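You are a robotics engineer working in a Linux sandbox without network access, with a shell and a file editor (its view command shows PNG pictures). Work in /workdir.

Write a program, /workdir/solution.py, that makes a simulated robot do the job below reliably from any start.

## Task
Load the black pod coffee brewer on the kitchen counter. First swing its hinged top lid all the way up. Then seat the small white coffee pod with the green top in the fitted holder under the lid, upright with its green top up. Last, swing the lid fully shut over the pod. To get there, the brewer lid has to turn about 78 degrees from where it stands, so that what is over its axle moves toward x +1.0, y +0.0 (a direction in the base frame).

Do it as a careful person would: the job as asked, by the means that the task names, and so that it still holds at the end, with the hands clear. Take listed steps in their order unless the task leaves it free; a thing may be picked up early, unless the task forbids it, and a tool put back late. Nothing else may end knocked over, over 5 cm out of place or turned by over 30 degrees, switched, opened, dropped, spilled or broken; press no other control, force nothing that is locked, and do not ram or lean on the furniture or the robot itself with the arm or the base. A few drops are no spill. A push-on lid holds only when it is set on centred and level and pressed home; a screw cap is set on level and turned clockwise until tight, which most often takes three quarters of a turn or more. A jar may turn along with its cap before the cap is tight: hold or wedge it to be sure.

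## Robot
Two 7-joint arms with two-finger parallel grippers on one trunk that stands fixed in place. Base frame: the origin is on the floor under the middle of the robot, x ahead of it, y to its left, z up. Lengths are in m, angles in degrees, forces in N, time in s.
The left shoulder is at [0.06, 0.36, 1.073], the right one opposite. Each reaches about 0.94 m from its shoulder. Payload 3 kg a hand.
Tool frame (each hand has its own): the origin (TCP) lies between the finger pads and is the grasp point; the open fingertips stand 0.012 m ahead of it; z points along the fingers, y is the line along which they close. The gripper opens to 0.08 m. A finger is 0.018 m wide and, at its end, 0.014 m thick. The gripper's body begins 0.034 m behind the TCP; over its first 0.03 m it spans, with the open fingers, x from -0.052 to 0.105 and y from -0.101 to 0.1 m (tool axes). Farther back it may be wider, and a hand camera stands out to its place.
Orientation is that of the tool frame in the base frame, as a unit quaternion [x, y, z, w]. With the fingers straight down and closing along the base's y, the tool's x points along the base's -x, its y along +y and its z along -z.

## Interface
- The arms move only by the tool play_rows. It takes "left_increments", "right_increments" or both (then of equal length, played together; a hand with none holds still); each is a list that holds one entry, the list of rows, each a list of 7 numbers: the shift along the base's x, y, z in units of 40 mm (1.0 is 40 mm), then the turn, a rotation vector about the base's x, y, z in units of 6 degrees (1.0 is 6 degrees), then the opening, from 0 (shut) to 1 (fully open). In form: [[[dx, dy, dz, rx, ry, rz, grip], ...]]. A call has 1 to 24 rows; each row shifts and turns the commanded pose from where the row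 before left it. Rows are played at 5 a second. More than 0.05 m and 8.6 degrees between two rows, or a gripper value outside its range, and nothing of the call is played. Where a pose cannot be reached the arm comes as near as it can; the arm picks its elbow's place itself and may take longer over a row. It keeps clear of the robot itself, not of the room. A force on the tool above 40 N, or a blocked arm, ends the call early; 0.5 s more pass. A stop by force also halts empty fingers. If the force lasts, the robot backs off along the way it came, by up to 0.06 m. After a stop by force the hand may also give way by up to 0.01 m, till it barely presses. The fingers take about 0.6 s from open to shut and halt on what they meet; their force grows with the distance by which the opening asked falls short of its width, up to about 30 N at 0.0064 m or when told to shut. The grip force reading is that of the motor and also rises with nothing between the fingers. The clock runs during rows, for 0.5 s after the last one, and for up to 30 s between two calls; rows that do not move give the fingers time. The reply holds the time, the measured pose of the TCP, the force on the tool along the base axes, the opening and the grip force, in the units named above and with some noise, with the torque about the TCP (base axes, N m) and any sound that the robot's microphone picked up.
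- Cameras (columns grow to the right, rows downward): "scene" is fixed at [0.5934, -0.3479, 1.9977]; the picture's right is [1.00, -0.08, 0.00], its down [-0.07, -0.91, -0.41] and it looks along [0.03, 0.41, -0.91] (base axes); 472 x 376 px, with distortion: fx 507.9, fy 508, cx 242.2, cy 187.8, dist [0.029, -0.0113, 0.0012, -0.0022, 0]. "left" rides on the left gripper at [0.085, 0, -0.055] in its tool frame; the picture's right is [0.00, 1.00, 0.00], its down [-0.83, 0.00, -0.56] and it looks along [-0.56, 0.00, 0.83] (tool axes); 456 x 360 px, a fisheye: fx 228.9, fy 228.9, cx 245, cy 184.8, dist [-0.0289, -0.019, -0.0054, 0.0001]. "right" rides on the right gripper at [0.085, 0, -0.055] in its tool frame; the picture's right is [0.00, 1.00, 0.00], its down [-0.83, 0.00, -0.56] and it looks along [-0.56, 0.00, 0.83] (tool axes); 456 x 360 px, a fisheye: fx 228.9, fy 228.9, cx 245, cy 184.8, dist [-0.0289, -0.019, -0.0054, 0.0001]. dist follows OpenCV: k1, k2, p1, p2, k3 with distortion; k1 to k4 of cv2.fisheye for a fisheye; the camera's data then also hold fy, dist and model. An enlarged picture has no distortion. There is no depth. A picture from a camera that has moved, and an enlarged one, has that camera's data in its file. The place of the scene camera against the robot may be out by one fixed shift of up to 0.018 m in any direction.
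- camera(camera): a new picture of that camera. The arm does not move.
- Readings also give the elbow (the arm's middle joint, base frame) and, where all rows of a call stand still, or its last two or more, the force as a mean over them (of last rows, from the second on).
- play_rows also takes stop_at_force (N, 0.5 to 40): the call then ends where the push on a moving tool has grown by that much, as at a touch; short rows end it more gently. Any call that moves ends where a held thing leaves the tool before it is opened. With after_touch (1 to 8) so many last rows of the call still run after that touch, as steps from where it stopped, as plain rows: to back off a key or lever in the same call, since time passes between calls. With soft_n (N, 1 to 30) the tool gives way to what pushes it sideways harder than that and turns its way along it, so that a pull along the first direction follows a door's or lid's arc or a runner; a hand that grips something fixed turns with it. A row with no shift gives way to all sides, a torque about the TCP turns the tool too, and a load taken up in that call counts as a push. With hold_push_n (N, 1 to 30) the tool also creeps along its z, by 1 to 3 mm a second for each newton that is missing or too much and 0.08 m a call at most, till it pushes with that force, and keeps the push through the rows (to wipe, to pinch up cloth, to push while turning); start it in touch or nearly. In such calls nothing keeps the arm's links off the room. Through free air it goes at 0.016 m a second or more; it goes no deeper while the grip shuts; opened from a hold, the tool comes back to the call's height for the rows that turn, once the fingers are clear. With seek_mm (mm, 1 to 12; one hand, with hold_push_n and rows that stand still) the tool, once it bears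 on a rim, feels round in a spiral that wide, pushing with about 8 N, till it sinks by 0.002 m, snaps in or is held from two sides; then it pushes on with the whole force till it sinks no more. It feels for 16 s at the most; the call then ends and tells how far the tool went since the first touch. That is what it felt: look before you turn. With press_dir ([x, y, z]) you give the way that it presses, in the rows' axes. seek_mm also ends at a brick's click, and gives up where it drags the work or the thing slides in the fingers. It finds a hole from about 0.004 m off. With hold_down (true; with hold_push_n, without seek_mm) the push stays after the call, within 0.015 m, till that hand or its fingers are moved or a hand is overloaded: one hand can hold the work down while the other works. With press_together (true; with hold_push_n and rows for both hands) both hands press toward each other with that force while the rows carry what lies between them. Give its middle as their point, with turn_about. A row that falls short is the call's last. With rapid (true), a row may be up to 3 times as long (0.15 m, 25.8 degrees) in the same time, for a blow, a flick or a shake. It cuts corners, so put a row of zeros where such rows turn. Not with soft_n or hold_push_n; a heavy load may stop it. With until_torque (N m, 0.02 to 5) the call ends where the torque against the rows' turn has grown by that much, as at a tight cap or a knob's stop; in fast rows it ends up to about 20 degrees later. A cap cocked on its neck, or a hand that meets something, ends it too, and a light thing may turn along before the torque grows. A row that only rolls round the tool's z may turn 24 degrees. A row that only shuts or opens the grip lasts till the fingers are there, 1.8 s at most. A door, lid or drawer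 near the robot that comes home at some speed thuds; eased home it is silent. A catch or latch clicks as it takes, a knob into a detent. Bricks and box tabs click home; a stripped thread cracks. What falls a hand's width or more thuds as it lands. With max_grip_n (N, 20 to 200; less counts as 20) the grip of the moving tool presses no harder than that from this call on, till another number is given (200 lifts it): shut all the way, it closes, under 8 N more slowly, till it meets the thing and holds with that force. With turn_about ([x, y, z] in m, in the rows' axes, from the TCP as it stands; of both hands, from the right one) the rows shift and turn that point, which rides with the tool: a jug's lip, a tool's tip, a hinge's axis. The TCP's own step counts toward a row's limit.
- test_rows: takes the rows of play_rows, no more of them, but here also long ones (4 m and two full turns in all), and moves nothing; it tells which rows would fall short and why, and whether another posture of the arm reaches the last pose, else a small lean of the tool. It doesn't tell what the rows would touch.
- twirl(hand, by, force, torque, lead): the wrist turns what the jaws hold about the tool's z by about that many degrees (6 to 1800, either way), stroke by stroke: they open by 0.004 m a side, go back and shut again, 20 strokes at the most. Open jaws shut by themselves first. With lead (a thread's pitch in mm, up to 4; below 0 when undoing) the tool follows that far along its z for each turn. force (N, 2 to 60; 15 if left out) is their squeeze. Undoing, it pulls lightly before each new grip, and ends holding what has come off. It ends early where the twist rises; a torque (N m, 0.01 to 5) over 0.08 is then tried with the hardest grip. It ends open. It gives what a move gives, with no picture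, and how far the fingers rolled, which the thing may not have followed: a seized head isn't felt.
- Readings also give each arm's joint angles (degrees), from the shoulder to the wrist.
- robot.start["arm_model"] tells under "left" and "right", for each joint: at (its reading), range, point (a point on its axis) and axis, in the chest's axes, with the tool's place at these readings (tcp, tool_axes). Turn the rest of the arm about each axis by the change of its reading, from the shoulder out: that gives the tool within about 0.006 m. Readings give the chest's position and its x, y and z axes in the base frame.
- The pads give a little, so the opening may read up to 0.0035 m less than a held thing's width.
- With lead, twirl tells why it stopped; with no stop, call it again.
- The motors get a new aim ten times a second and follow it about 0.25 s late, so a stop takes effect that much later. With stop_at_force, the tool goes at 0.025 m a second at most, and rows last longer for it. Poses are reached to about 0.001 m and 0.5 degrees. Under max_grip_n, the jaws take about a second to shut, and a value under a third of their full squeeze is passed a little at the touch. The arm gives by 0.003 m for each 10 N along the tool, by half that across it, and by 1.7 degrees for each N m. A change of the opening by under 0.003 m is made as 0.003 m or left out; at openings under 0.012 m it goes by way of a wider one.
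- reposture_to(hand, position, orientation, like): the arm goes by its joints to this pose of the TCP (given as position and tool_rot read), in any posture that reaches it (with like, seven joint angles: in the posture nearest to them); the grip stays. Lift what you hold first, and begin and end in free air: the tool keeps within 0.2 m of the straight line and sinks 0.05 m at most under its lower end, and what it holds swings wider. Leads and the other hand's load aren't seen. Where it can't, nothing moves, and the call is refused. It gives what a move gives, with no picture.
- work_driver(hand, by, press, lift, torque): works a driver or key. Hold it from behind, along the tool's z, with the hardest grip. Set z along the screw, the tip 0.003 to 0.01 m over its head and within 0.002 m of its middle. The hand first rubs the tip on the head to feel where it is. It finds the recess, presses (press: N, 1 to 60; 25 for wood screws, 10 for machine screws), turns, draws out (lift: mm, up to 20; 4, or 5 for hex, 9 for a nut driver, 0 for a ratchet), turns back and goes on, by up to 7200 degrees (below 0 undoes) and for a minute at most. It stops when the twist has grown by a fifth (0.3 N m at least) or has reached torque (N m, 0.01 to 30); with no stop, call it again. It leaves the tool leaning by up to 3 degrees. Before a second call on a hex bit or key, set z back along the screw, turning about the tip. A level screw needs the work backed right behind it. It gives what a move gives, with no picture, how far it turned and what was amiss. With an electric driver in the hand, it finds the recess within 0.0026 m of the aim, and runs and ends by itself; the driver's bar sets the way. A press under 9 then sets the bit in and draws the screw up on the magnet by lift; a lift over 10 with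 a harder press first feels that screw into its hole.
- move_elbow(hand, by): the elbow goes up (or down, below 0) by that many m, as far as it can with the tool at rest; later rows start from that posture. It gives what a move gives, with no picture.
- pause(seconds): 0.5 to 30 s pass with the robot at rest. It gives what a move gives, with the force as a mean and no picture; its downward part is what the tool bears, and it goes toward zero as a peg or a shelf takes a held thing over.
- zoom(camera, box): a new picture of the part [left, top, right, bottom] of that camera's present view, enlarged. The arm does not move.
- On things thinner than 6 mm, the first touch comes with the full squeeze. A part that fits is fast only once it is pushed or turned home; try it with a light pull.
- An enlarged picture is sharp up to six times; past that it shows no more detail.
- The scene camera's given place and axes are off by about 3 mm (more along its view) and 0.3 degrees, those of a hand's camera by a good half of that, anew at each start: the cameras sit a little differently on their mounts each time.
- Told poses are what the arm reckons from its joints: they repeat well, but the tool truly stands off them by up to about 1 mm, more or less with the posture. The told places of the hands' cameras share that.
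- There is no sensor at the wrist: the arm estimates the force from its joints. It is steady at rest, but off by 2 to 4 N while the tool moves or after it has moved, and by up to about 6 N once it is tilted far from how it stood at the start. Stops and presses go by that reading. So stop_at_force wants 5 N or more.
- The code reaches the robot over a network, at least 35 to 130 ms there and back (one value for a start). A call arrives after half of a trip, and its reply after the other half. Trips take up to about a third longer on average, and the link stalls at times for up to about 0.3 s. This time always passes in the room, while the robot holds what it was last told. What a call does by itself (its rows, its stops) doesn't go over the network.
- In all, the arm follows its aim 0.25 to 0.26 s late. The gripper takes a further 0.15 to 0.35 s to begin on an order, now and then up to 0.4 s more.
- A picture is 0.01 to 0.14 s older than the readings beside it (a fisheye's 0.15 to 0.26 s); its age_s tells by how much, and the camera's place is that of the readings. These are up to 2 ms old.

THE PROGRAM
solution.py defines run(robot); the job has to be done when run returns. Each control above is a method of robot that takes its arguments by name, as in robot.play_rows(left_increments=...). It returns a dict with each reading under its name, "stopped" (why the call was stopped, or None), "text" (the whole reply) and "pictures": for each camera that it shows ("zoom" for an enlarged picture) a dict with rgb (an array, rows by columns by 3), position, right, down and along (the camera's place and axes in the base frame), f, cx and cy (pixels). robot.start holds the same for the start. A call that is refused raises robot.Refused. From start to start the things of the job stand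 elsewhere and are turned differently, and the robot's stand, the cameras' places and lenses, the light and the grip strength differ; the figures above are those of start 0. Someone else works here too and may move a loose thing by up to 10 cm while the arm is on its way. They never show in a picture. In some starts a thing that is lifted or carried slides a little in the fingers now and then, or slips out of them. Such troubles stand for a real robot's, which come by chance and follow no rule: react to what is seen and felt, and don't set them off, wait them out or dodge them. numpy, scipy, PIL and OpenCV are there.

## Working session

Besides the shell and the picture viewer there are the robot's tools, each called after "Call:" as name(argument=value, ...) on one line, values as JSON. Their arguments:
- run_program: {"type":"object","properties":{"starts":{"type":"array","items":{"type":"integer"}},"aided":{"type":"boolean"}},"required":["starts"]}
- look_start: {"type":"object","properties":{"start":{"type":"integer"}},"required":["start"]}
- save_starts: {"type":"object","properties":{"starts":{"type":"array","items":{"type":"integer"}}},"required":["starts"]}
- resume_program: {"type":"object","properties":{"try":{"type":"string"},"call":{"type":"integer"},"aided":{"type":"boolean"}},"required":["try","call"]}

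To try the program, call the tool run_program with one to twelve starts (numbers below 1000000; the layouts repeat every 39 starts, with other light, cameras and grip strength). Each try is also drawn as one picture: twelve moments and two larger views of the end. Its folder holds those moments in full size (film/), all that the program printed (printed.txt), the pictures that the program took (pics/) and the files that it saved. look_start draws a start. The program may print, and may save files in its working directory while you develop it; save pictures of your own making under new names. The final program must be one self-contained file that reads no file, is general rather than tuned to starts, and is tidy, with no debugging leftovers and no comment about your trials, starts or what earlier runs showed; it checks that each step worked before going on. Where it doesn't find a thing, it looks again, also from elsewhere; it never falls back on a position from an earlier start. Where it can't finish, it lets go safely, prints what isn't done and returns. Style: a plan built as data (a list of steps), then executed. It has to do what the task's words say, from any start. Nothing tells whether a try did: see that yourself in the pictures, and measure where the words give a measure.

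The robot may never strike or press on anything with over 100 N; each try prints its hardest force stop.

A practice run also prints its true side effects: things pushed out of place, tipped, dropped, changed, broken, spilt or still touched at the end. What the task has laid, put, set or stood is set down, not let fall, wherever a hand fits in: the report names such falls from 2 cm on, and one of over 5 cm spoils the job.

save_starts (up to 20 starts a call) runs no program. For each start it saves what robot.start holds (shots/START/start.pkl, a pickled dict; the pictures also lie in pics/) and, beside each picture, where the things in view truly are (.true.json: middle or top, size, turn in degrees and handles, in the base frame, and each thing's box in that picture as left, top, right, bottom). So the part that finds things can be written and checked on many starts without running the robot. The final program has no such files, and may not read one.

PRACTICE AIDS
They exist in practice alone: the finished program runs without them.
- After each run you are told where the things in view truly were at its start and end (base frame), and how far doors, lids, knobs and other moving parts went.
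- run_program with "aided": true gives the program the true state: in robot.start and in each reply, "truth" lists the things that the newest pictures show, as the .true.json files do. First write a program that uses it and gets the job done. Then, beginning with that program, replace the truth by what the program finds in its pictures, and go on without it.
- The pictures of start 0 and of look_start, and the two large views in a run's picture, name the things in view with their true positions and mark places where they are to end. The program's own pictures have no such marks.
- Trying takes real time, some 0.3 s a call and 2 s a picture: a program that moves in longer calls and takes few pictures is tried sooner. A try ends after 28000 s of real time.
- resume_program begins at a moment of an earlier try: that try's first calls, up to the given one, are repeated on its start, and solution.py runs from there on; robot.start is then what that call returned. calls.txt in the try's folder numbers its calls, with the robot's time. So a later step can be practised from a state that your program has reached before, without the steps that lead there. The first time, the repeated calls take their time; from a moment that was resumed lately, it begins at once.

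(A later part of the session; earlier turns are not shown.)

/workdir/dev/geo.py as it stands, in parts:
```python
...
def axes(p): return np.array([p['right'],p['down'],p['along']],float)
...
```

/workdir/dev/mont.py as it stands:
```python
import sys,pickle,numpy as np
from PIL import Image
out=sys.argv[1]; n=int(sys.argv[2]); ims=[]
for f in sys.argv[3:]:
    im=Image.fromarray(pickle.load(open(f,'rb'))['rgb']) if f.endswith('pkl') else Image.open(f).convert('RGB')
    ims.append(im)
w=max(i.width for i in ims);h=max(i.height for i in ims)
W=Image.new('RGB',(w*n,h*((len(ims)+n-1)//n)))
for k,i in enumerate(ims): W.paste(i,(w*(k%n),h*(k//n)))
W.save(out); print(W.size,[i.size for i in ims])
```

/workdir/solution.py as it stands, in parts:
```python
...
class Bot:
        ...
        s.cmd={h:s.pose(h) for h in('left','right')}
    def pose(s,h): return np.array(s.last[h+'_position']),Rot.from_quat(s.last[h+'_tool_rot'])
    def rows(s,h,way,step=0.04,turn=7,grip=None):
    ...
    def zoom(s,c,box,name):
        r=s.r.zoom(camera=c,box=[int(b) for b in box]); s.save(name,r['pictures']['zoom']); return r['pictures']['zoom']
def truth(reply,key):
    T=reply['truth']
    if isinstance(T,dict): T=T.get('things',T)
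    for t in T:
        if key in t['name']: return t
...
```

```bash
cd /workdir; cat dev/e5.py; cat dev/kin.py; cat shots/0/pics/*scene.true.json | head -80; nproc; free -g
```

```text
def run(robot):
    import sys,io
    b=Bot(robot); LOG=open('log.txt','w'); out=sys.stdout; sys.stdout=LOG
    def say(*a): print(*a); print(*a,file=out)
    lid=truth(robot.start,'lid')
    H=np.array(lid['handles'][0]); V=np.array(lid['pivot'])
    def bar(a): return V+Rot.from_euler('y',a,degrees=True).apply(H-V)
    def pose(a,back=0.005):
        R=ori(80-22*a/80,0,-90); return bar(a)-R.apply([0,0,back]),R
    def grip(h,g,n=1):
        b.last=robot.play_rows(**{h+'_increments':[[[0,0,0,0,0,0,g]]*n]},max_grip_n=20); b.grip[h]=g; b.show(h,'GRIP')
    def snap(c,tag,box=None):
        r=robot.camera(camera=c) if box is None else robot.zoom(camera=c,box=box)
        p=r['pictures'][c if box is None else 'zoom']; p['truth']=r['truth']; b.save(tag,p); return r
    def tl(tag):
        t=truth(snap('right',tag),'brewer lid'); say(tag,t and (t['now'],t['pivot']),b.last['right_wrist_force'],b.last['right_opening'],[l for l in b.last['text'].split('\n') if 'heard' in l])
    def tp(tag):
        t=truth(snap('right',tag),'coffee pod'); say(tag,t and (t['centre'],t['tilt'],t['yaw']),b.last['right_opening'])
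    b.move('left',[(np.array([0.38,0.30,1.33]),ori(20))])
    b.move('right',[(np.array([0.38,-0.2,1.33]),ori(20))])
    for c in('left','right','scene'): snap(c,'park_'+c)
    b.move('right',[(np.array([0.42,-0.15,1.30]),ori(40))]); snap('right','far'); snap('right','farz',[145,85,345,245])
    b.move('right',[(H+[-0.06,0,0.10],ori(30))]); snap('right','near'); snap('right','nearz',[165,105,325,265])
    r=robot.test_rows(right_increments=[[[5,0,0,0,0,0,1],[5,0,0,0,0,0,1]]]); print(r)
    r=robot.test_rows(right_increments=[[[-1,0,0,0,0,0,1],[0,0,1,0,0,0,1]]]); print(r)
    b.move('right',[(H+[-0.13,0,0.10],ori(45,0,-45)),pose(0,0.06)],grip=0.3); tl('a0')
    b.move('right',[pose(0)],step=0.015,stop_at_force=10)
    p,R=pose(0); b.move('right',[(p+R.apply([0.0,0,0])-[0,0,0.014],R)],step=0.002,stop_at_force=6); say('touch',b.pose('right')[0]-p,b.last['right_opening'])
    b.move('right',[pose(0)]); grip('right',0); grip('right',0.17,3); tl('caged')
    b.move('right',[pose(a) for a in (2,4,6,8)],step=0.008); tl('8')
    b.move('right',[pose(a) for a in range(12,41,4)],step=0.012); 
    b.move('right',[pose(40,0.06)],step=0.012); tl('a40'); b.move('right',[pose(40)],step=0.012,grip=0.3); grip('right',0.17,3)
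    b.move('right',[pose(a) for a in range(44,73,4)],step=0.012); tl('72')
    b.move('right',[pose(a) for a in range(73,87,1)],step=0.012,stop_at_force=6); tl('stop'); d=b.pose('right')[0]+b.pose('right')[1].apply([0,0,0.005])-V; A=np.degrees(np.arctan2(d[2],-d[0]))-0.4; say('ang',A)
    b.move('right',[pose(80)],step=0.012); tl('back')
    b.move('right',[pose(80,0.06)],step=0.012); tl('a80')
    b.move('right',[(np.array([0.38,-0.2,1.33]),ori(20))],grip=1)
    for c in('left','right','scene'): snap(c,'open_'+c)
    t=truth(robot.start,'pod'); P=np.array(t['centre']); yaw=(t['yaw']+30)%90-30
    R=ori(40,yaw); T=P+[0,0,0.025]
    b.move('right',[(T+[0,0,0.1]-R.apply([0,0,0.15]),R),(T-R.apply([0,0,0.10]),R)],grip=1); snap('right','pre'); snap('right','prez',[185,80,305,200])
    b.move('right',[(T,R)],step=0.02); grip('right',0); tp('grip')
    Ho=V+[-0.06,0,-0.012]
    b.move('right',[(T+[0,0,0.04],R),(np.array([V[0]-0.15,V[1]+0.21,1.0]),ori(40)),(np.array([V[0]-0.15,V[1]+0.21,1.228]),ori(40)),(Ho+[-0.02,0,0.068],ori(40))],step=0.03); tp('hover'); snap('right','hoverz',[105,0,385,280])
    t=truth(snap('right','x'),'coffee pod'); d=np.array(t['centre'])-b.pose('right')[0]; d[2]=0
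    b.move('right',[(Ho-d+[0,0,0.06],ori(40)),(Ho-d+[0,0,0.025],ori(40))],step=0.01,stop_at_force=8)
    b.move('right',[(Ho-d+[0,0,0.01],ori(40))],step=0.002,stop_at_force=6); tp('down')
    p,R=b.pose('right'); b.move('right',[(p+[0,0,0.001],R)])
    w=b.last['right_opening']
    grip('right',(w+0.003)/0.08,3); tp('rel1'); grip('right',(w+0.012)/0.08); tp('rel2')
    b.move('right',[(Ho+[-0.01,0,0.05],ori(40)),(Ho+[-0.05,0,0.12],ori(35))],step=0.02); tp('seated')
    b.move('right',[(pose(80,0.14)[0],ori(50,0,-45)),pose(80,0.06)],grip=0.3)
    b.move('right',[pose(80)],step=0.015,stop_at_force=10)
    grip('right',0); grip('right',0.17,3); tl('c80')
    b.move('right',[pose(a) for a in range(76,8,-4)],step=0.012); tl('c12')
    b.move('right',[pose(a) for a in range(11,-5,-1)],step=0.012,stop_at_force=15); tl('c0'); say(b.pose('right')[0]-pose(0)[0],b.last['stopped'] and 1)
    b.move('right',[pose(0)]); grip('right',0.3)
    b.move('right',[pose(0,0.06)]); tl('end')
    LOG.close(); sys.stdout=out
import numpy as np,pickle
from scipy.spatial.transform import Rotation as Rot
from scipy.optimize import least_squares
from base import ori
S=pickle.load(open('/workdir/shots/0/start.pkl','rb'))
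class Arm:
    def __init__(s,h):
        m=S['arm_model'][h]; s.at=np.array(m['at']); s.rng=np.array(m['range']); s.pt=np.array(m['point'])+[0,0,1.073]; s.ax=np.array(m['axis']); s.ax/=np.linalg.norm(s.ax,axis=1)[:,None]
        s.tcp=np.array(m['tcp'])+[0,0,1.073]; s.R=Rot.from_matrix(np.array(m['tool_axes']).T).as_matrix()
    def fk(s,q,full=False):
        Rs=Rot.from_rotvec(s.ax*np.radians(q-s.at)[:,None]).as_matrix()
        R=np.eye(3);t=np.zeros(3);P=[];A=[]
        for i in range(7):
            P.append(R@s.pt[i]+t);A.append(R@s.ax[i])
            t=t+R@(s.pt[i]-Rs[i]@s.pt[i]); R=R@Rs[i]
        if full: return R@s.tcp+t,R@s.R,np.array(P),np.array(A)
        return R@s.tcp+t,R@s.R
    def ik(s,p,R,q0=None,margin=3,n=150):
        q=np.array(s.at if q0 is None else q0,float); R=R.as_matrix()
        for k in range(n):
            x,Q,P,A=s.fk(q,True)
            e=np.r_[p-x,0.2*Rot.from_matrix(R@Q.T).as_rotvec()]
            if np.linalg.norm(e)<2e-4: break
            J=np.r_[np.cross(A,x-P).T,0.2*A.T]
            for _ in range(3):
                dq=J.T@np.linalg.solve(J@J.T+1e-4*np.eye(6),e)
                bad=((q<=s.rng[:,0]+margin)&(dq<0))|((q>=s.rng[:,1]-margin)&(dq>0))
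                if not bad.any():break
                J[:,bad]=0
            dq=np.degrees(dq); dq*=min(1,10/np.abs(dq).max())
            q=np.clip(q+dq,s.rng[:,0]+margin,s.rng[:,1]-margin)
        return q,np.linalg.norm(e)
if __name__=='__main__':
    np.set_printoptions(precision=0,suppress=True,linewidth=200)
    L,Rr=Arm('left'),Arm('right')
    print(Rr.fk(np.array([-57.4, -64.5, 69.1, 149.2, -29.4, -27.5, 83.6]))[0]*1000)
    for h,A,sy in(('left',L,.36),('right',Rr,-.36)):
      for px,py in[(.795,-.07),(.795,-.12),(.845,-.07),(.845,-.12),(.845,-.17),(.895,-.07),(.895,-.12),(.895,-.17)]:
        p=np.array([px-.06,py,1.17]); out=[]
        yaw0=np.degrees(np.arctan2(py-sy,p[0]-.06))
        for yaw in(0,yaw0):
            ok=[t for t in range(0,91,5) if A.ik(p,ori(t,yaw))[1]<1e-3]
            out.append((round(yaw),ok[:1]+ok[-1:]))
        p=np.array([px-.024,py,1.309])
        ok=[t for t in range(0,101,5) if A.ik(p,ori(t,0,-90))[1]<1e-3]
        print(h,px,py,'holder tilt',out,'lid top',ok[:1]+ok[-1:])
{"time_s": 0.0, "things": [{"name": "brewer lid", "centre": [0.735, -0.12, 1.173], "handles": [[0.656, -0.12, 1.173]], "moves": "turns", "axis": [0.0, 1.0, 0.0], "pivot": [0.795, -0.12, 1.172], "now": -0.0, "shut_open": [0.0, 80.0], "box": [267, 225, 362, 315]}, {"name": "decaf coffee pod", "centre": [0.725, 0.121, 0.932], "size": [0.03, 0.03, 0.044], "yaw": -38.0, "tilt": 0, "foot_top_z": [0.91, 0.954], "box": [276, 181, 297, 205]}, {"name": "cup size dial", "centre": [0.672, -0.078, 1.132], "handles": [[0.669, -0.078, 1.132]], "moves": "turns", "axis": [1.0, 0.0, 0.0], "pivot": [0.679, -0.078, 1.132], "now": 60.0, "shut_open": [0.0, 120.0], "box": [273, 251, 281, 261]}, {"name": "brew button", "centre": [0.676, -0.16, 1.132], "handles": [[0.672, -0.16, 1.132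]], "moves": "slides", "axis": [1.0, 0.0, 0.0], "now": -0.0, "shut_open": [0.0, 0.003], "box": [281, 290, 289, 312]}]}2
               total        used        free      shared  buff/cache   available
Mem:               3           0           3           0           0           3
Swap:              0           0           0
```

```bash
cd /workdir; R=runs/010_start23; python3 dev/mont.py /tmp/m1.png 3 $R/park_left.pkl $R/park_right.pkl $R/park_scene.pkl $R/far.pkl $R/farz.pkl $R/nearz.pkl $R/a0.pkl $R/a80.pkl $R/open_scene.pkl;  python3 dev/mont.py /tmp/m2.png 3 $R/pre.pkl $R/prez.pkl $R/grip.pkl $R/hover.pkl $R/hoverz.pkl $R/seated.pkl $R/end.pkl $R/open_left.pkl $R/open_right.pkl
```

```text
(1416, 1368) [(456, 360), (456, 360), (472, 376), (456, 360), (456, 456), (456, 456), (456, 360), (456, 360), (472, 376)]
(1368, 1368) [(456, 360), (456, 456), (456, 360), (456, 360), (456, 456), (456, 360), (456, 360), (456, 360), (456, 360)]
```

View /tmp/m1.png

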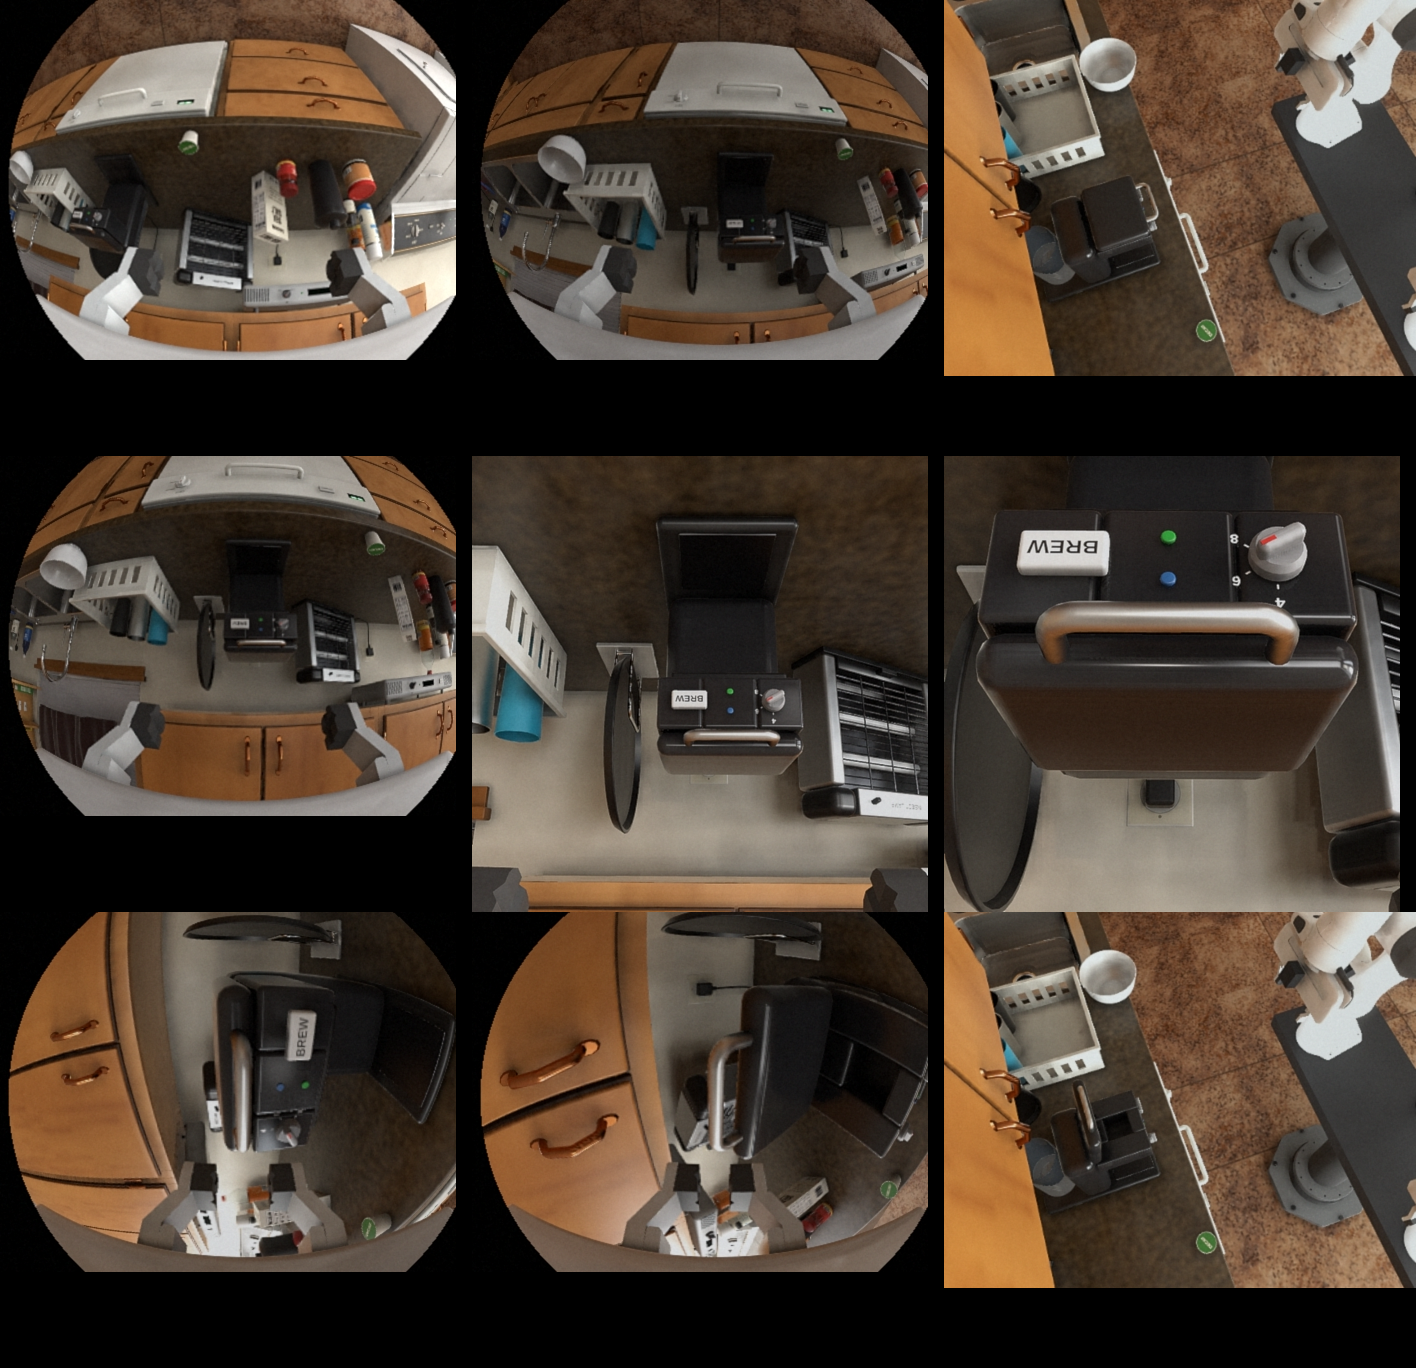

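View /tmp/m2.png

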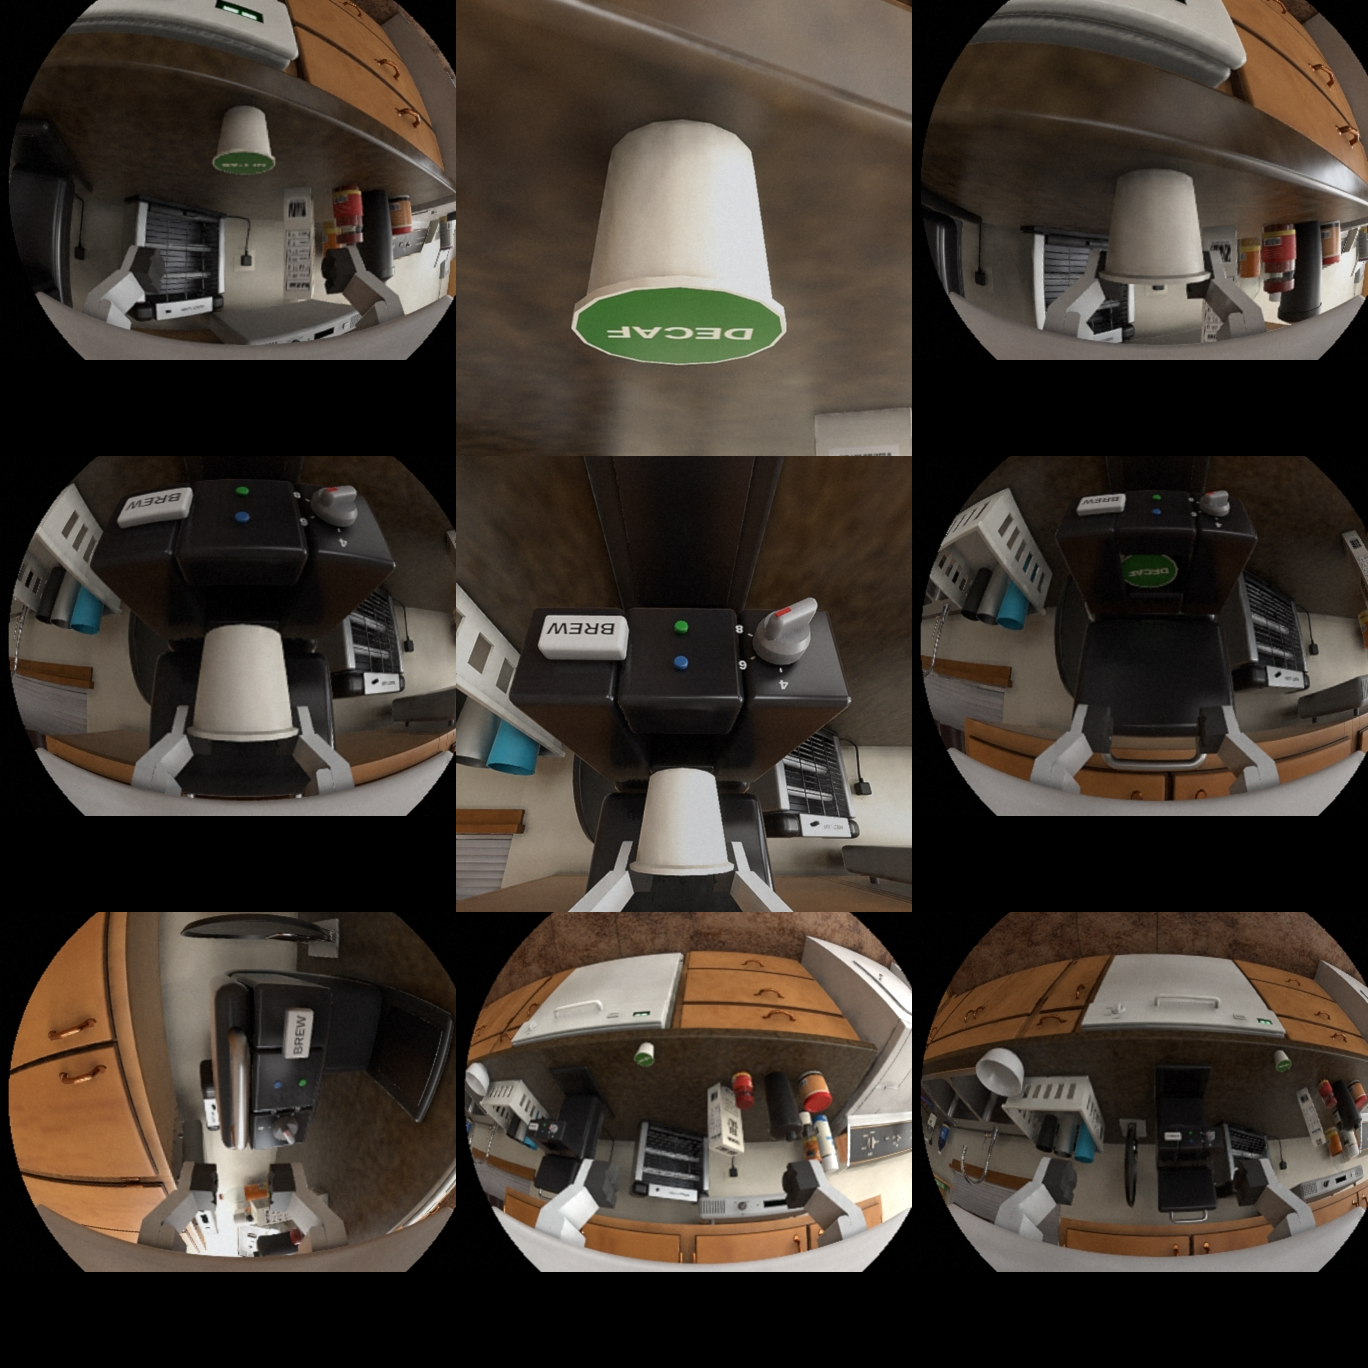

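```bash
cd /workdir; mkdir -p src; cat > src/00_core.py <<'EOF'
"""Load a pod coffee brewer: swing the lid up, seat the pod in its holder, swing the lid shut.

Lengths are in m, angles in degrees. A tool pose is six numbers: the TCP's position, the lean of
the fingers from straight down toward x and toward y, and the twist about the fingers.
"""
import itertools
import math
from collections import namedtuple

import cv2
import numpy as np
from scipy import ndimage, optimize
from scipy.spatial.transform import Rotation

UP = np.array([0.0, 0.0, 1.0])
FINGERS_DOWN = Rotation.from_quat([0, 1, 0, 0])
FULL_OPENING = 0.08


class Trouble(Exception):
    """Something did not go as planned."""


# ---------------------------------------------------------------- poses

def turn(axis, angle):
    return Rotation.from_euler(axis, angle, degrees=True)


def unit(vectors):
    return vectors / np.linalg.norm(vectors, axis=-1, keepdims=True)


def wrapped(angle, period=360):
    return (angle + period / 2) % period - period / 2


def level_direction(heading):
    return np.array([math.cos(math.radians(heading)), math.sin(math.radians(heading)), 0.0])


def heading_of(vector):
    return math.degrees(math.atan2(vector[1], vector[0]))


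def make_pose(position, tilt, heading=0.0, roll=0.0):
    """Fingers tilted toward a heading; at roll 0 the camera rides on the hand's low side."""
    return np.array([*position, *(tilt * level_direction(heading)[:2]), roll - heading])


def shifted(pose, shift):
    return pose + np.array([*shift, 0, 0, 0])


def rotation_of(poses):
    nothing = np.zeros_like(poses[..., 5])
    lean = np.stack([poses[..., 4], -poses[..., 3], nothing], axis=-1)
    twist = np.stack([nothing, nothing, poses[..., 5]], axis=-1)
    return Rotation.from_rotvec(np.radians(lean)) * FINGERS_DOWN * Rotation.from_rotvec(np.radians(twist))


def pose_from(position, rotation, twist_near):
    fingers = rotation.apply(UP)
    tilt = math.degrees(math.acos(np.clip(-fingers[2], -1, 1)))
    pose = np.array([*position, *(tilt * level_direction(heading_of(fingers))[:2]), 0.0])
    twist = math.degrees((rotation_of(pose).inv() * rotation).as_rotvec()[2])
    pose[5] = twist_near + wrapped(twist - twist_near)
    return pose


def subdivided(path, step, swing):
    """The path's poses with more between them, no farther apart than step and swing."""
    poses = [path[0]]
    for start, end in zip(path, path[1:]):
        change = end - start
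        angle = np.linalg.norm(change[3:5]) + abs(change[5])
        count = math.ceil(max(np.linalg.norm(change[:3]) / step, angle / swing, 1))
        poses.extend(np.linspace(start, end, count + 1)[1:])
    return np.array(poses)


# ---------------------------------------------------------------- cameras and hands

class View:
    """A picture together with the camera that took it."""

    def __init__(self, picture):
        self.rgb = np.asarray(picture["rgb"], np.float32)
        self.origin = np.array(picture["position"], float)
        self.axes = np.array([picture["right"], picture["down"], picture["along"]], float)
        self.focal = np.array([picture["f"], picture.get("fy", picture["f"])], float)
        self.centre = np.array([picture["cx"], picture["cy"]], float)
        self.dist = np.array(picture.get("dist", np.zeros(5)), float)
        self.fisheye = picture.get("model") == "fisheye"

    def project(self, points):
        local = (points - self.origin) @ self.axes.T
        flat = local[..., :2] / np.maximum(local[..., 2:], 1e-4)
        radius = np.maximum(np.linalg.norm(flat, axis=-1, keepdims=True), 1e-9)
        if self.fisheye:
            angle = np.arctan(radius)
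            flat = flat * angle / radius * np.polyval([*self.dist[::-1], 1], angle ** 2)
        elif self.dist.any():
            flat = flat * np.polyval([self.dist[1], self.dist[0], 1], np.minimum(radius, 1) ** 2)
        return flat * self.focal + self.centre

    def rays(self, pixels):
        flat = ((np.asarray(pixels, float) - self.centre) / self.focal).reshape(-1, 1, 2)
        undistort = cv2.fisheye.undistortPoints if self.fisheye else cv2.undistortPoints
        flat = undistort(flat, np.eye(3), self.dist).reshape(-1, 2)
        return unit(np.column_stack([flat, np.ones(len(flat))]) @ self.axes)

    def on_level(self, pixels, height):
        """Where the pixels' rays meet the level plane at this height."""
        rays = self.rays(pixels)
        return self.origin + rays * ((height - self.origin[2]) / np.minimum(rays[:, 2:], -1e-3))

    def sample(self, image, points, outside=0.0):
        pixels = self.project(points)
        return ndimage.map_coordinates(image, [pixels[..., 1], pixels[..., 0]], order=1, cval=outside)

    def tint(self, channel, *others):
        """How far one colour channel stands above the others, as a share of itself."""
        rgb = cv2.GaussianBlur(self.rgb, (0, 0), 0.8)
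        return (rgb[..., channel] - rgb[..., others].max(axis=-1)) / (rgb[..., channel] + 10)


class Camera:
    """A camera that is fixed in the room, or one that rides on a hand."""

    def __init__(self, robot, name, hand=None):
        self.robot, self.name, self.hand = robot, name, hand
        self.model = View(robot.start["pictures"][name])
        if hand:
            into_tool = rotation_of(hand.pose).inv()
            self.mount = into_tool.apply([self.model.origin - hand.pose[:3], *self.model.axes])

    def look(self):
        return View(self.robot.camera(camera=self.name)["pictures"][self.name])

    def close_up(self, point, radius):
        """An enlarged picture of the ball with this radius about the point."""
        model = self.model
        if self.hand:
            mount = rotation_of(self.hand.pose).apply(self.mount)
            model.origin, model.axes = self.hand.pose[:3] + mount[0], mount[1:]
        size = np.array(model.rgb.shape[1::-1])
        half = model.focal[0] * math.atan2(radius, np.linalg.norm(point - model.origin))
        half = np.clip(half, 20, size.min() / 2 - 1)
        middle = np.clip(model.project(point), half, size - half - 1)
        box = [int(round(edge)) for edge in (*(middle - half), *(middle + half))]
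        return View(self.robot.zoom(camera=self.name, box=box)["pictures"]["zoom"])


class Hand:
    """One arm with its gripper and its camera."""

    def __init__(self, robot, name):
        self.robot, self.name = robot, name
        self.side = 1 if name == "left" else -1
        self.shoulder = np.array([0.06, 0.36 * self.side, 1.073])
        self.lookout = make_pose([0.38, 0.05 + 0.25 * self.side, 1.33], 20)
        self.pose = np.zeros(6)
        self.read(robot.start)
        self.asked_opening = FULL_OPENING
        self.camera = Camera(robot, name, self)

    def read(self, reply):
        rotation = Rotation.from_quat(reply[self.name + "_tool_rot"])
        self.pose = pose_from(reply[self.name + "_position"], rotation, self.pose[5])
        self.opening = reply[self.name + "_opening"]
        self.heard_click = "click" in reply.get("text", "")

    def rows(self, path, step, swing):
        poses = subdivided([self.pose, *path], step, swing)
        rotations = rotation_of(poses)
        turns = np.degrees((rotations[1:] * rotations[:-1].inv()).as_rotvec())
        grips = np.full(len(turns), self.asked_opening / FULL_OPENING)
        return np.column_stack([np.diff(poses[:, :3], axis=0) / 0.04, turns / 6, grips]).tolist()

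    def play(self, rows, **options):
        """Plays the rows; returns why they were stopped, if they were."""
        for first in range(0, len(rows), 24):
            reply = self.robot.play_rows(**{self.name + "_increments": [rows[first:first + 24]]}, **options)
            self.read(reply)
            if reply["stopped"]:
                return reply["stopped"]
        return None

    def move(self, *path, step=0.035):
        """Goes through the poses, and makes sure that it has arrived."""
        stopped = self.play(self.rows([*path, path[-1]], step, 8))
        miss = self.pose - path[-1]
        if stopped or np.linalg.norm(miss[:3]) > 0.008 or np.abs(miss[3:]).max() > 4:
            raise Trouble(f"the {self.name} hand did not arrive ({stopped or 'out of reach'})")

    def feel(self, *path, force, step=0.004):
        """Goes slowly through the poses till something resists; returns whether it did."""
        return bool(self.play(self.rows(path, step, 3), stop_at_force=force))

    def set_opening(self, opening):
        """Drives the fingers with a gentle force; returns the opening at which they come to rest."""
        self.asked_opening = float(np.clip(opening, 0, FULL_OPENING))
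        row = [0.0] * 6 + [self.asked_opening / FULL_OPENING]
        self.play([row] * 3, max_grip_n=20)
        return self.opening

    def can_follow(self, path):
        rows = self.rows(path, 0.3, 45)
        if len(rows) > 24:
            return False
        try:
            return "every row is in reach" in self.robot.test_rows(**{self.name + "_increments": [rows]})
        except self.robot.Refused:
            return False


EOF
cat > src/10_brewer.py <<'EOF'
# ---------------------------------------------------------------- the brewer

class Brewer:
    """The brewer's build and place. Its frame: on the counter under the hinge, x toward its back."""

    HINGE = np.array([0.0, 0.0, 0.262])
    GREEN_LAMP = np.array([-0.1185, 0.0, 0.210])
    LAMP_SPACING = 0.02
    LAMP_SIZE = 0.006
    BAR = np.array([-0.139, 0.0, 0.001])
    BAR_RADIUS = 0.00525
    LID_UP = 80.0
    DECK_HEIGHT = 0.25
    HOLDER = np.array([-0.06, 0.0, 0.2])
    BODY_BOXES = np.array([
        [[-0.116, -0.070, 0.180], [0.060, 0.070, 0.250]],     # head
        [[-0.131, -0.056, 0.208], [-0.116, 0.056, 0.236]],    # button and dial
        [[-0.005, -0.075, 0.000], [0.200, 0.075, 0.280]],     # column and tank
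        [[-0.135, -0.080, 0.000], [0.000, 0.080, 0.027]]])    # drip tray
    LID_BOXES = np.array([
        [[-0.118, -0.065, -0.011], [0.005, 0.065, 0.011]],    # lid, about the hinge
        [[-0.145, -0.044, -0.005], [-0.118, 0.044, 0.007]]])  # handle

    def __init__(self, lamp, heading=0.0, lid=0.0):
        self.lamp, self.heading, self.lid = np.array(lamp), heading, lid

    @property
    def counter_height(self):
        return self.lamp[2] - self.GREEN_LAMP[2]

    def at(self, local):
        return self.lamp + (np.asarray(local) - self.GREEN_LAMP) @ turn("z", self.heading).as_matrix().T

    def local(self, points):
        return self.GREEN_LAMP + (points - self.lamp) @ turn("z", self.heading).as_matrix()

    def bar(self, angle):
        return self.at(self.HINGE + turn("y", angle).apply(self.BAR))

    def bar_angle(self, point):
        arm = self.local(point) - self.HINGE
        return math.degrees(math.atan2(arm[2], -arm[0]) - math.atan2(self.BAR[2], -self.BAR[0]))


def blobs(mask, least_area):
    """The middle and the area of each patch in the mask."""
    _, _, stats, middles = cv2.connectedComponentsWithStats(mask.astype(np.uint8))
    return [(middle, area) for middle, area in zip(middles[1:], stats[1:, cv2.CC_STAT_AREA]) if area >= least_area]


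def meeting_point(lines):
    """The point nearest to all the lines, each an origin and a direction."""
    across = [np.eye(3) - np.outer(direction, direction) for _, direction in lines]
    return np.linalg.solve(sum(across), sum(m @ origin for m, (origin, _) in zip(across, lines)))


def lamp_lines(view):
    """Two lines through the green lamp, from the sight of it and of the blue lamp over it; or None."""
    best, least_error = None, 1.0
    greens, blues = blobs(view.tint(1, 0, 2) > 0.2, 6), blobs(view.tint(2, 0, 1) > 0.15, 6)
    for (green, green_area), (blue, blue_area) in itertools.product(greens, blues):
        if np.linalg.norm(green - blue) < 5:
            continue
        to_green, to_blue = view.rays([green, blue])
        lines = [(view.origin, to_green), (view.origin - Brewer.LAMP_SPACING * UP, to_blue)]
        offset = meeting_point(lines) - view.origin
        distance = offset @ to_green
        if not 0.05 < distance < 1.0:
            continue
        sizes = np.sqrt(np.array([green_area, blue_area]) * 4 / math.pi) * distance / view.focal[0]
        error = max(np.linalg.norm(offset - distance * to_green) / 0.0015,
                    np.abs(np.log(sizes / Brewer.LAMP_SIZE)).max() / 0.6)
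        if error < least_error:
            best, least_error = lines, error
    return best


def bar_contrast(view, brewer, angle):
    """How sharply the picture shows both long edges of the handle's bar at this lid angle."""
    middle, along = brewer.bar(angle), level_direction(brewer.heading + 90)
    across = unit(np.cross(along, middle - view.origin))
    offsets = Brewer.BAR_RADIUS * np.array([-1.25, -0.75, 0.75, 1.25])
    points = middle + np.linspace(-0.027, 0.027, 12)[:, None] * along + offsets[:, None, None] * across
    shades = np.log(8 + np.stack([view.sample(view.rgb[..., c], points) for c in range(3)], axis=-1))
    steps = np.median(shades[[1, 2]] - shades[[0, 3]], axis=1)
    return np.sqrt(np.linalg.norm(steps, axis=-1).prod())


EOF
cat > dev/spy.py <<'EOF'


# ======== development harness
import pickle as _pk, time as _time
class Spy:
    def __init__(s, robot):
        s._r = robot; s.start = robot.start; s.Refused = robot.Refused; s.n = 0; s.truth = {}; s.log = open('log.txt', 'w'); s.tag = ''; s.last = robot.start
        s._note(robot.start)
    def _note(s, r):
        T = r.get('truth') or []
        if isinstance(T, dict): T = T.get('things', [])
        for t in T:
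            for k in ('lid', 'pod'):
                if k in t['name']: s.truth[k] = t
    def say(s, *a):
        print(*a, file=s.log); s.log.flush()
    def brief(s):
        l, p = s.truth.get('lid'), s.truth.get('pod')
        return f"lid {l and (l['now'], l['pivot'])} pod {p and (p['centre'], p['tilt'], p['yaw'])}"
    def __getattr__(s, name):
        f = getattr(s._r, name)
        def call(**kw):
            r = f(**kw); s._note(r); s.n += 1
            if name in ('camera', 'zoom'):
                p = dict(list(r['pictures'].values())[0]); p['truth'] = dict(s.truth); p['readings'] = {k: v for k, v in s.last.items() if k.startswith(('left_', 'right_'))}
                fn = f"p{s.n:03d}_{kw['camera']}_{name}{'_' + s.tag if s.tag else ''}.pkl"; _pk.dump(p, open(fn, 'wb')); s.say(s.n, fn, kw.get('box', ''))
            elif name == 'test_rows':
                s.say(s.n, 'test', list(kw)[0][:5], 'OK' if 'every row is in reach' in r else r['text'][:300].replace('\n', ' | '))
            else:
                s.last = r; h = 'left' if 'left_increments' in kw else 'right'; rows = kw.get(h + '_increments', [[]])[0]
                s.say(s.n, 't', r['clock'], h, len(rows), {k: v for k, v in kw.items() if 'incr' not in k}, r[h + '_position'], 'F', r[h + '_wrist_force'], 'op', r[h + '_opening'], 'q', np.round(r[h + '_joint angles']).astype(int).tolist(),
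                      (r['stopped'] or '')[:60], [l for l in r['text'].split('\n') if 'heard' in l], s.brief())
            return r
        return call
EOF
cat > dev/c1.py <<'EOF'
def run(robot):
    R = Spy(robot); L, H = Hand(R, 'left'), Hand(R, 'right'); scene = Camera(R, 'scene')
    V = np.array(R.truth['lid']['pivot']); true = Brewer(V + [-0.1185, 0, -0.052])
    L.move(L.lookout); H.move(H.lookout)
    R.tag = 'lookout'; L.camera.look(); H.camera.look(); scene.look()
    R.tag = 'far'; v = H.camera.close_up(H.pose[:3] + [0.35, 0, -0.2], 0.22); L.camera.close_up(L.pose[:3] + [0.35, -0.3, -0.2], 0.27)
    lines = lamp_lines(v); out = []
    if lines is None: print('no lamps'); lines = []; B = Brewer(true.lamp)
    else: B = Brewer(meeting_point(lines))
    out.append(np.round((B.lamp - true.lamp) * 1000, 1))
    H.move(make_pose(B.at([-0.2, 0, 0.363]), 30)); R.tag = 'near'
    v = H.camera.close_up(B.at([-0.125, 0, 0.24]), 0.08); lines += lamp_lines(v) or []; B.lamp = meeting_point(lines); out.append(np.round((B.lamp - true.lamp) * 1000, 1))
    def pose(a, back=0.005):
        p = make_pose(B.bar(a), 80 - 22 * a / 80, 0, -90); return shifted(p, -back * rotation_of(p).apply(UP))
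    H.asked_opening = 0.024
    H.move(make_pose(B.bar(0) + [-0.13, 0, 0.1], 45, 0, -45), pose(0, 0.06)); R.tag = 'a0'
    v = H.camera.close_up(B.at([-0.125, 0, 0.24]), 0.08); lines += lamp_lines(v) or []; B.lamp = meeting_point(lines); out.append(np.round((B.lamp - true.lamp) * 1000, 1))
    H.feel(pose(0), force=10, step=0.015); p = pose(0)
    H.feel(shifted(p, [0, 0, -0.016]), force=6, step=0.002)
    dz = H.pose[2] - p[2] + (H.opening / 2 - B.BAR_RADIUS) / math.sin(math.radians(80))
    B.lamp[2] += dz; out.append(np.round((B.lamp - true.lamp) * 1000, 1))
    H.move(pose(0)); w = H.set_opening(0); H.set_opening(w + 0.004)
    F = []
    for a in (1, 2, 3, 4, 6):
        H.play(H.rows([pose(a)], 0.01, 3)); F.append((R.last['right_wrist_force'][2], R.truth['lid']['now'], R.truth['lid']['pivot'][2]))
    H.move(*[pose(a) for a in range(8, 73, 4)], step=0.012)
    hit = H.feel(*[pose(a) for a in range(73, 88)], force=6)
    top = B.bar_angle(H.pose[:3] + 0.005 * rotation_of(H.pose).apply(UP))
    H.move(pose(top - 1)); H.move(pose(top - 1, 0.06), step=0.012); R.tag = 'a80'; H.camera.close_up(B.bar(75), 0.08)
    print(*out, 'w', w, 'F', F, hit, round(top, 1), R.brief())
    H.asked_opening = 0.08
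    H.move(make_pose(B.at([-0.2, 0, 0.42]), 45, 0, -45), H.lookout)
    t = R.truth['pod']; P = np.array(t['centre'])
    R.tag = 'podfar'; L.camera.close_up(P, 0.07); scene.close_up(P, 0.07)
    hd = heading_of(P - L.shoulder); hd = hd + wrapped(t['yaw'] - hd, 90)
    g = make_pose(P + [0, 0, 0.024], 35, hd)
    for h, tag in ((0.2, 'h20'), (0.12, 'h12')):
        L.move(shifted(g, [-0.05 if h > 0.15 else -0.03, 0, h])); R.tag = tag; L.camera.close_up(np.array(R.truth['pod']['centre']), 0.07)
EOF
cat src/00_core.py src/10_brewer.py dev/spy.py dev/c1.py > solution.py; python3 -c "import solution"; python3 -c "
import scipy,cv2,numpy,sys;print(scipy.__version__,cv2.__version__,numpy.__version__,sys.version)"
```

```text
1.16.1 4.12.0 2.3.5 3.13.15 (main, Aug  5 2026, 12:25:43) [GCC 15.3.0]
```

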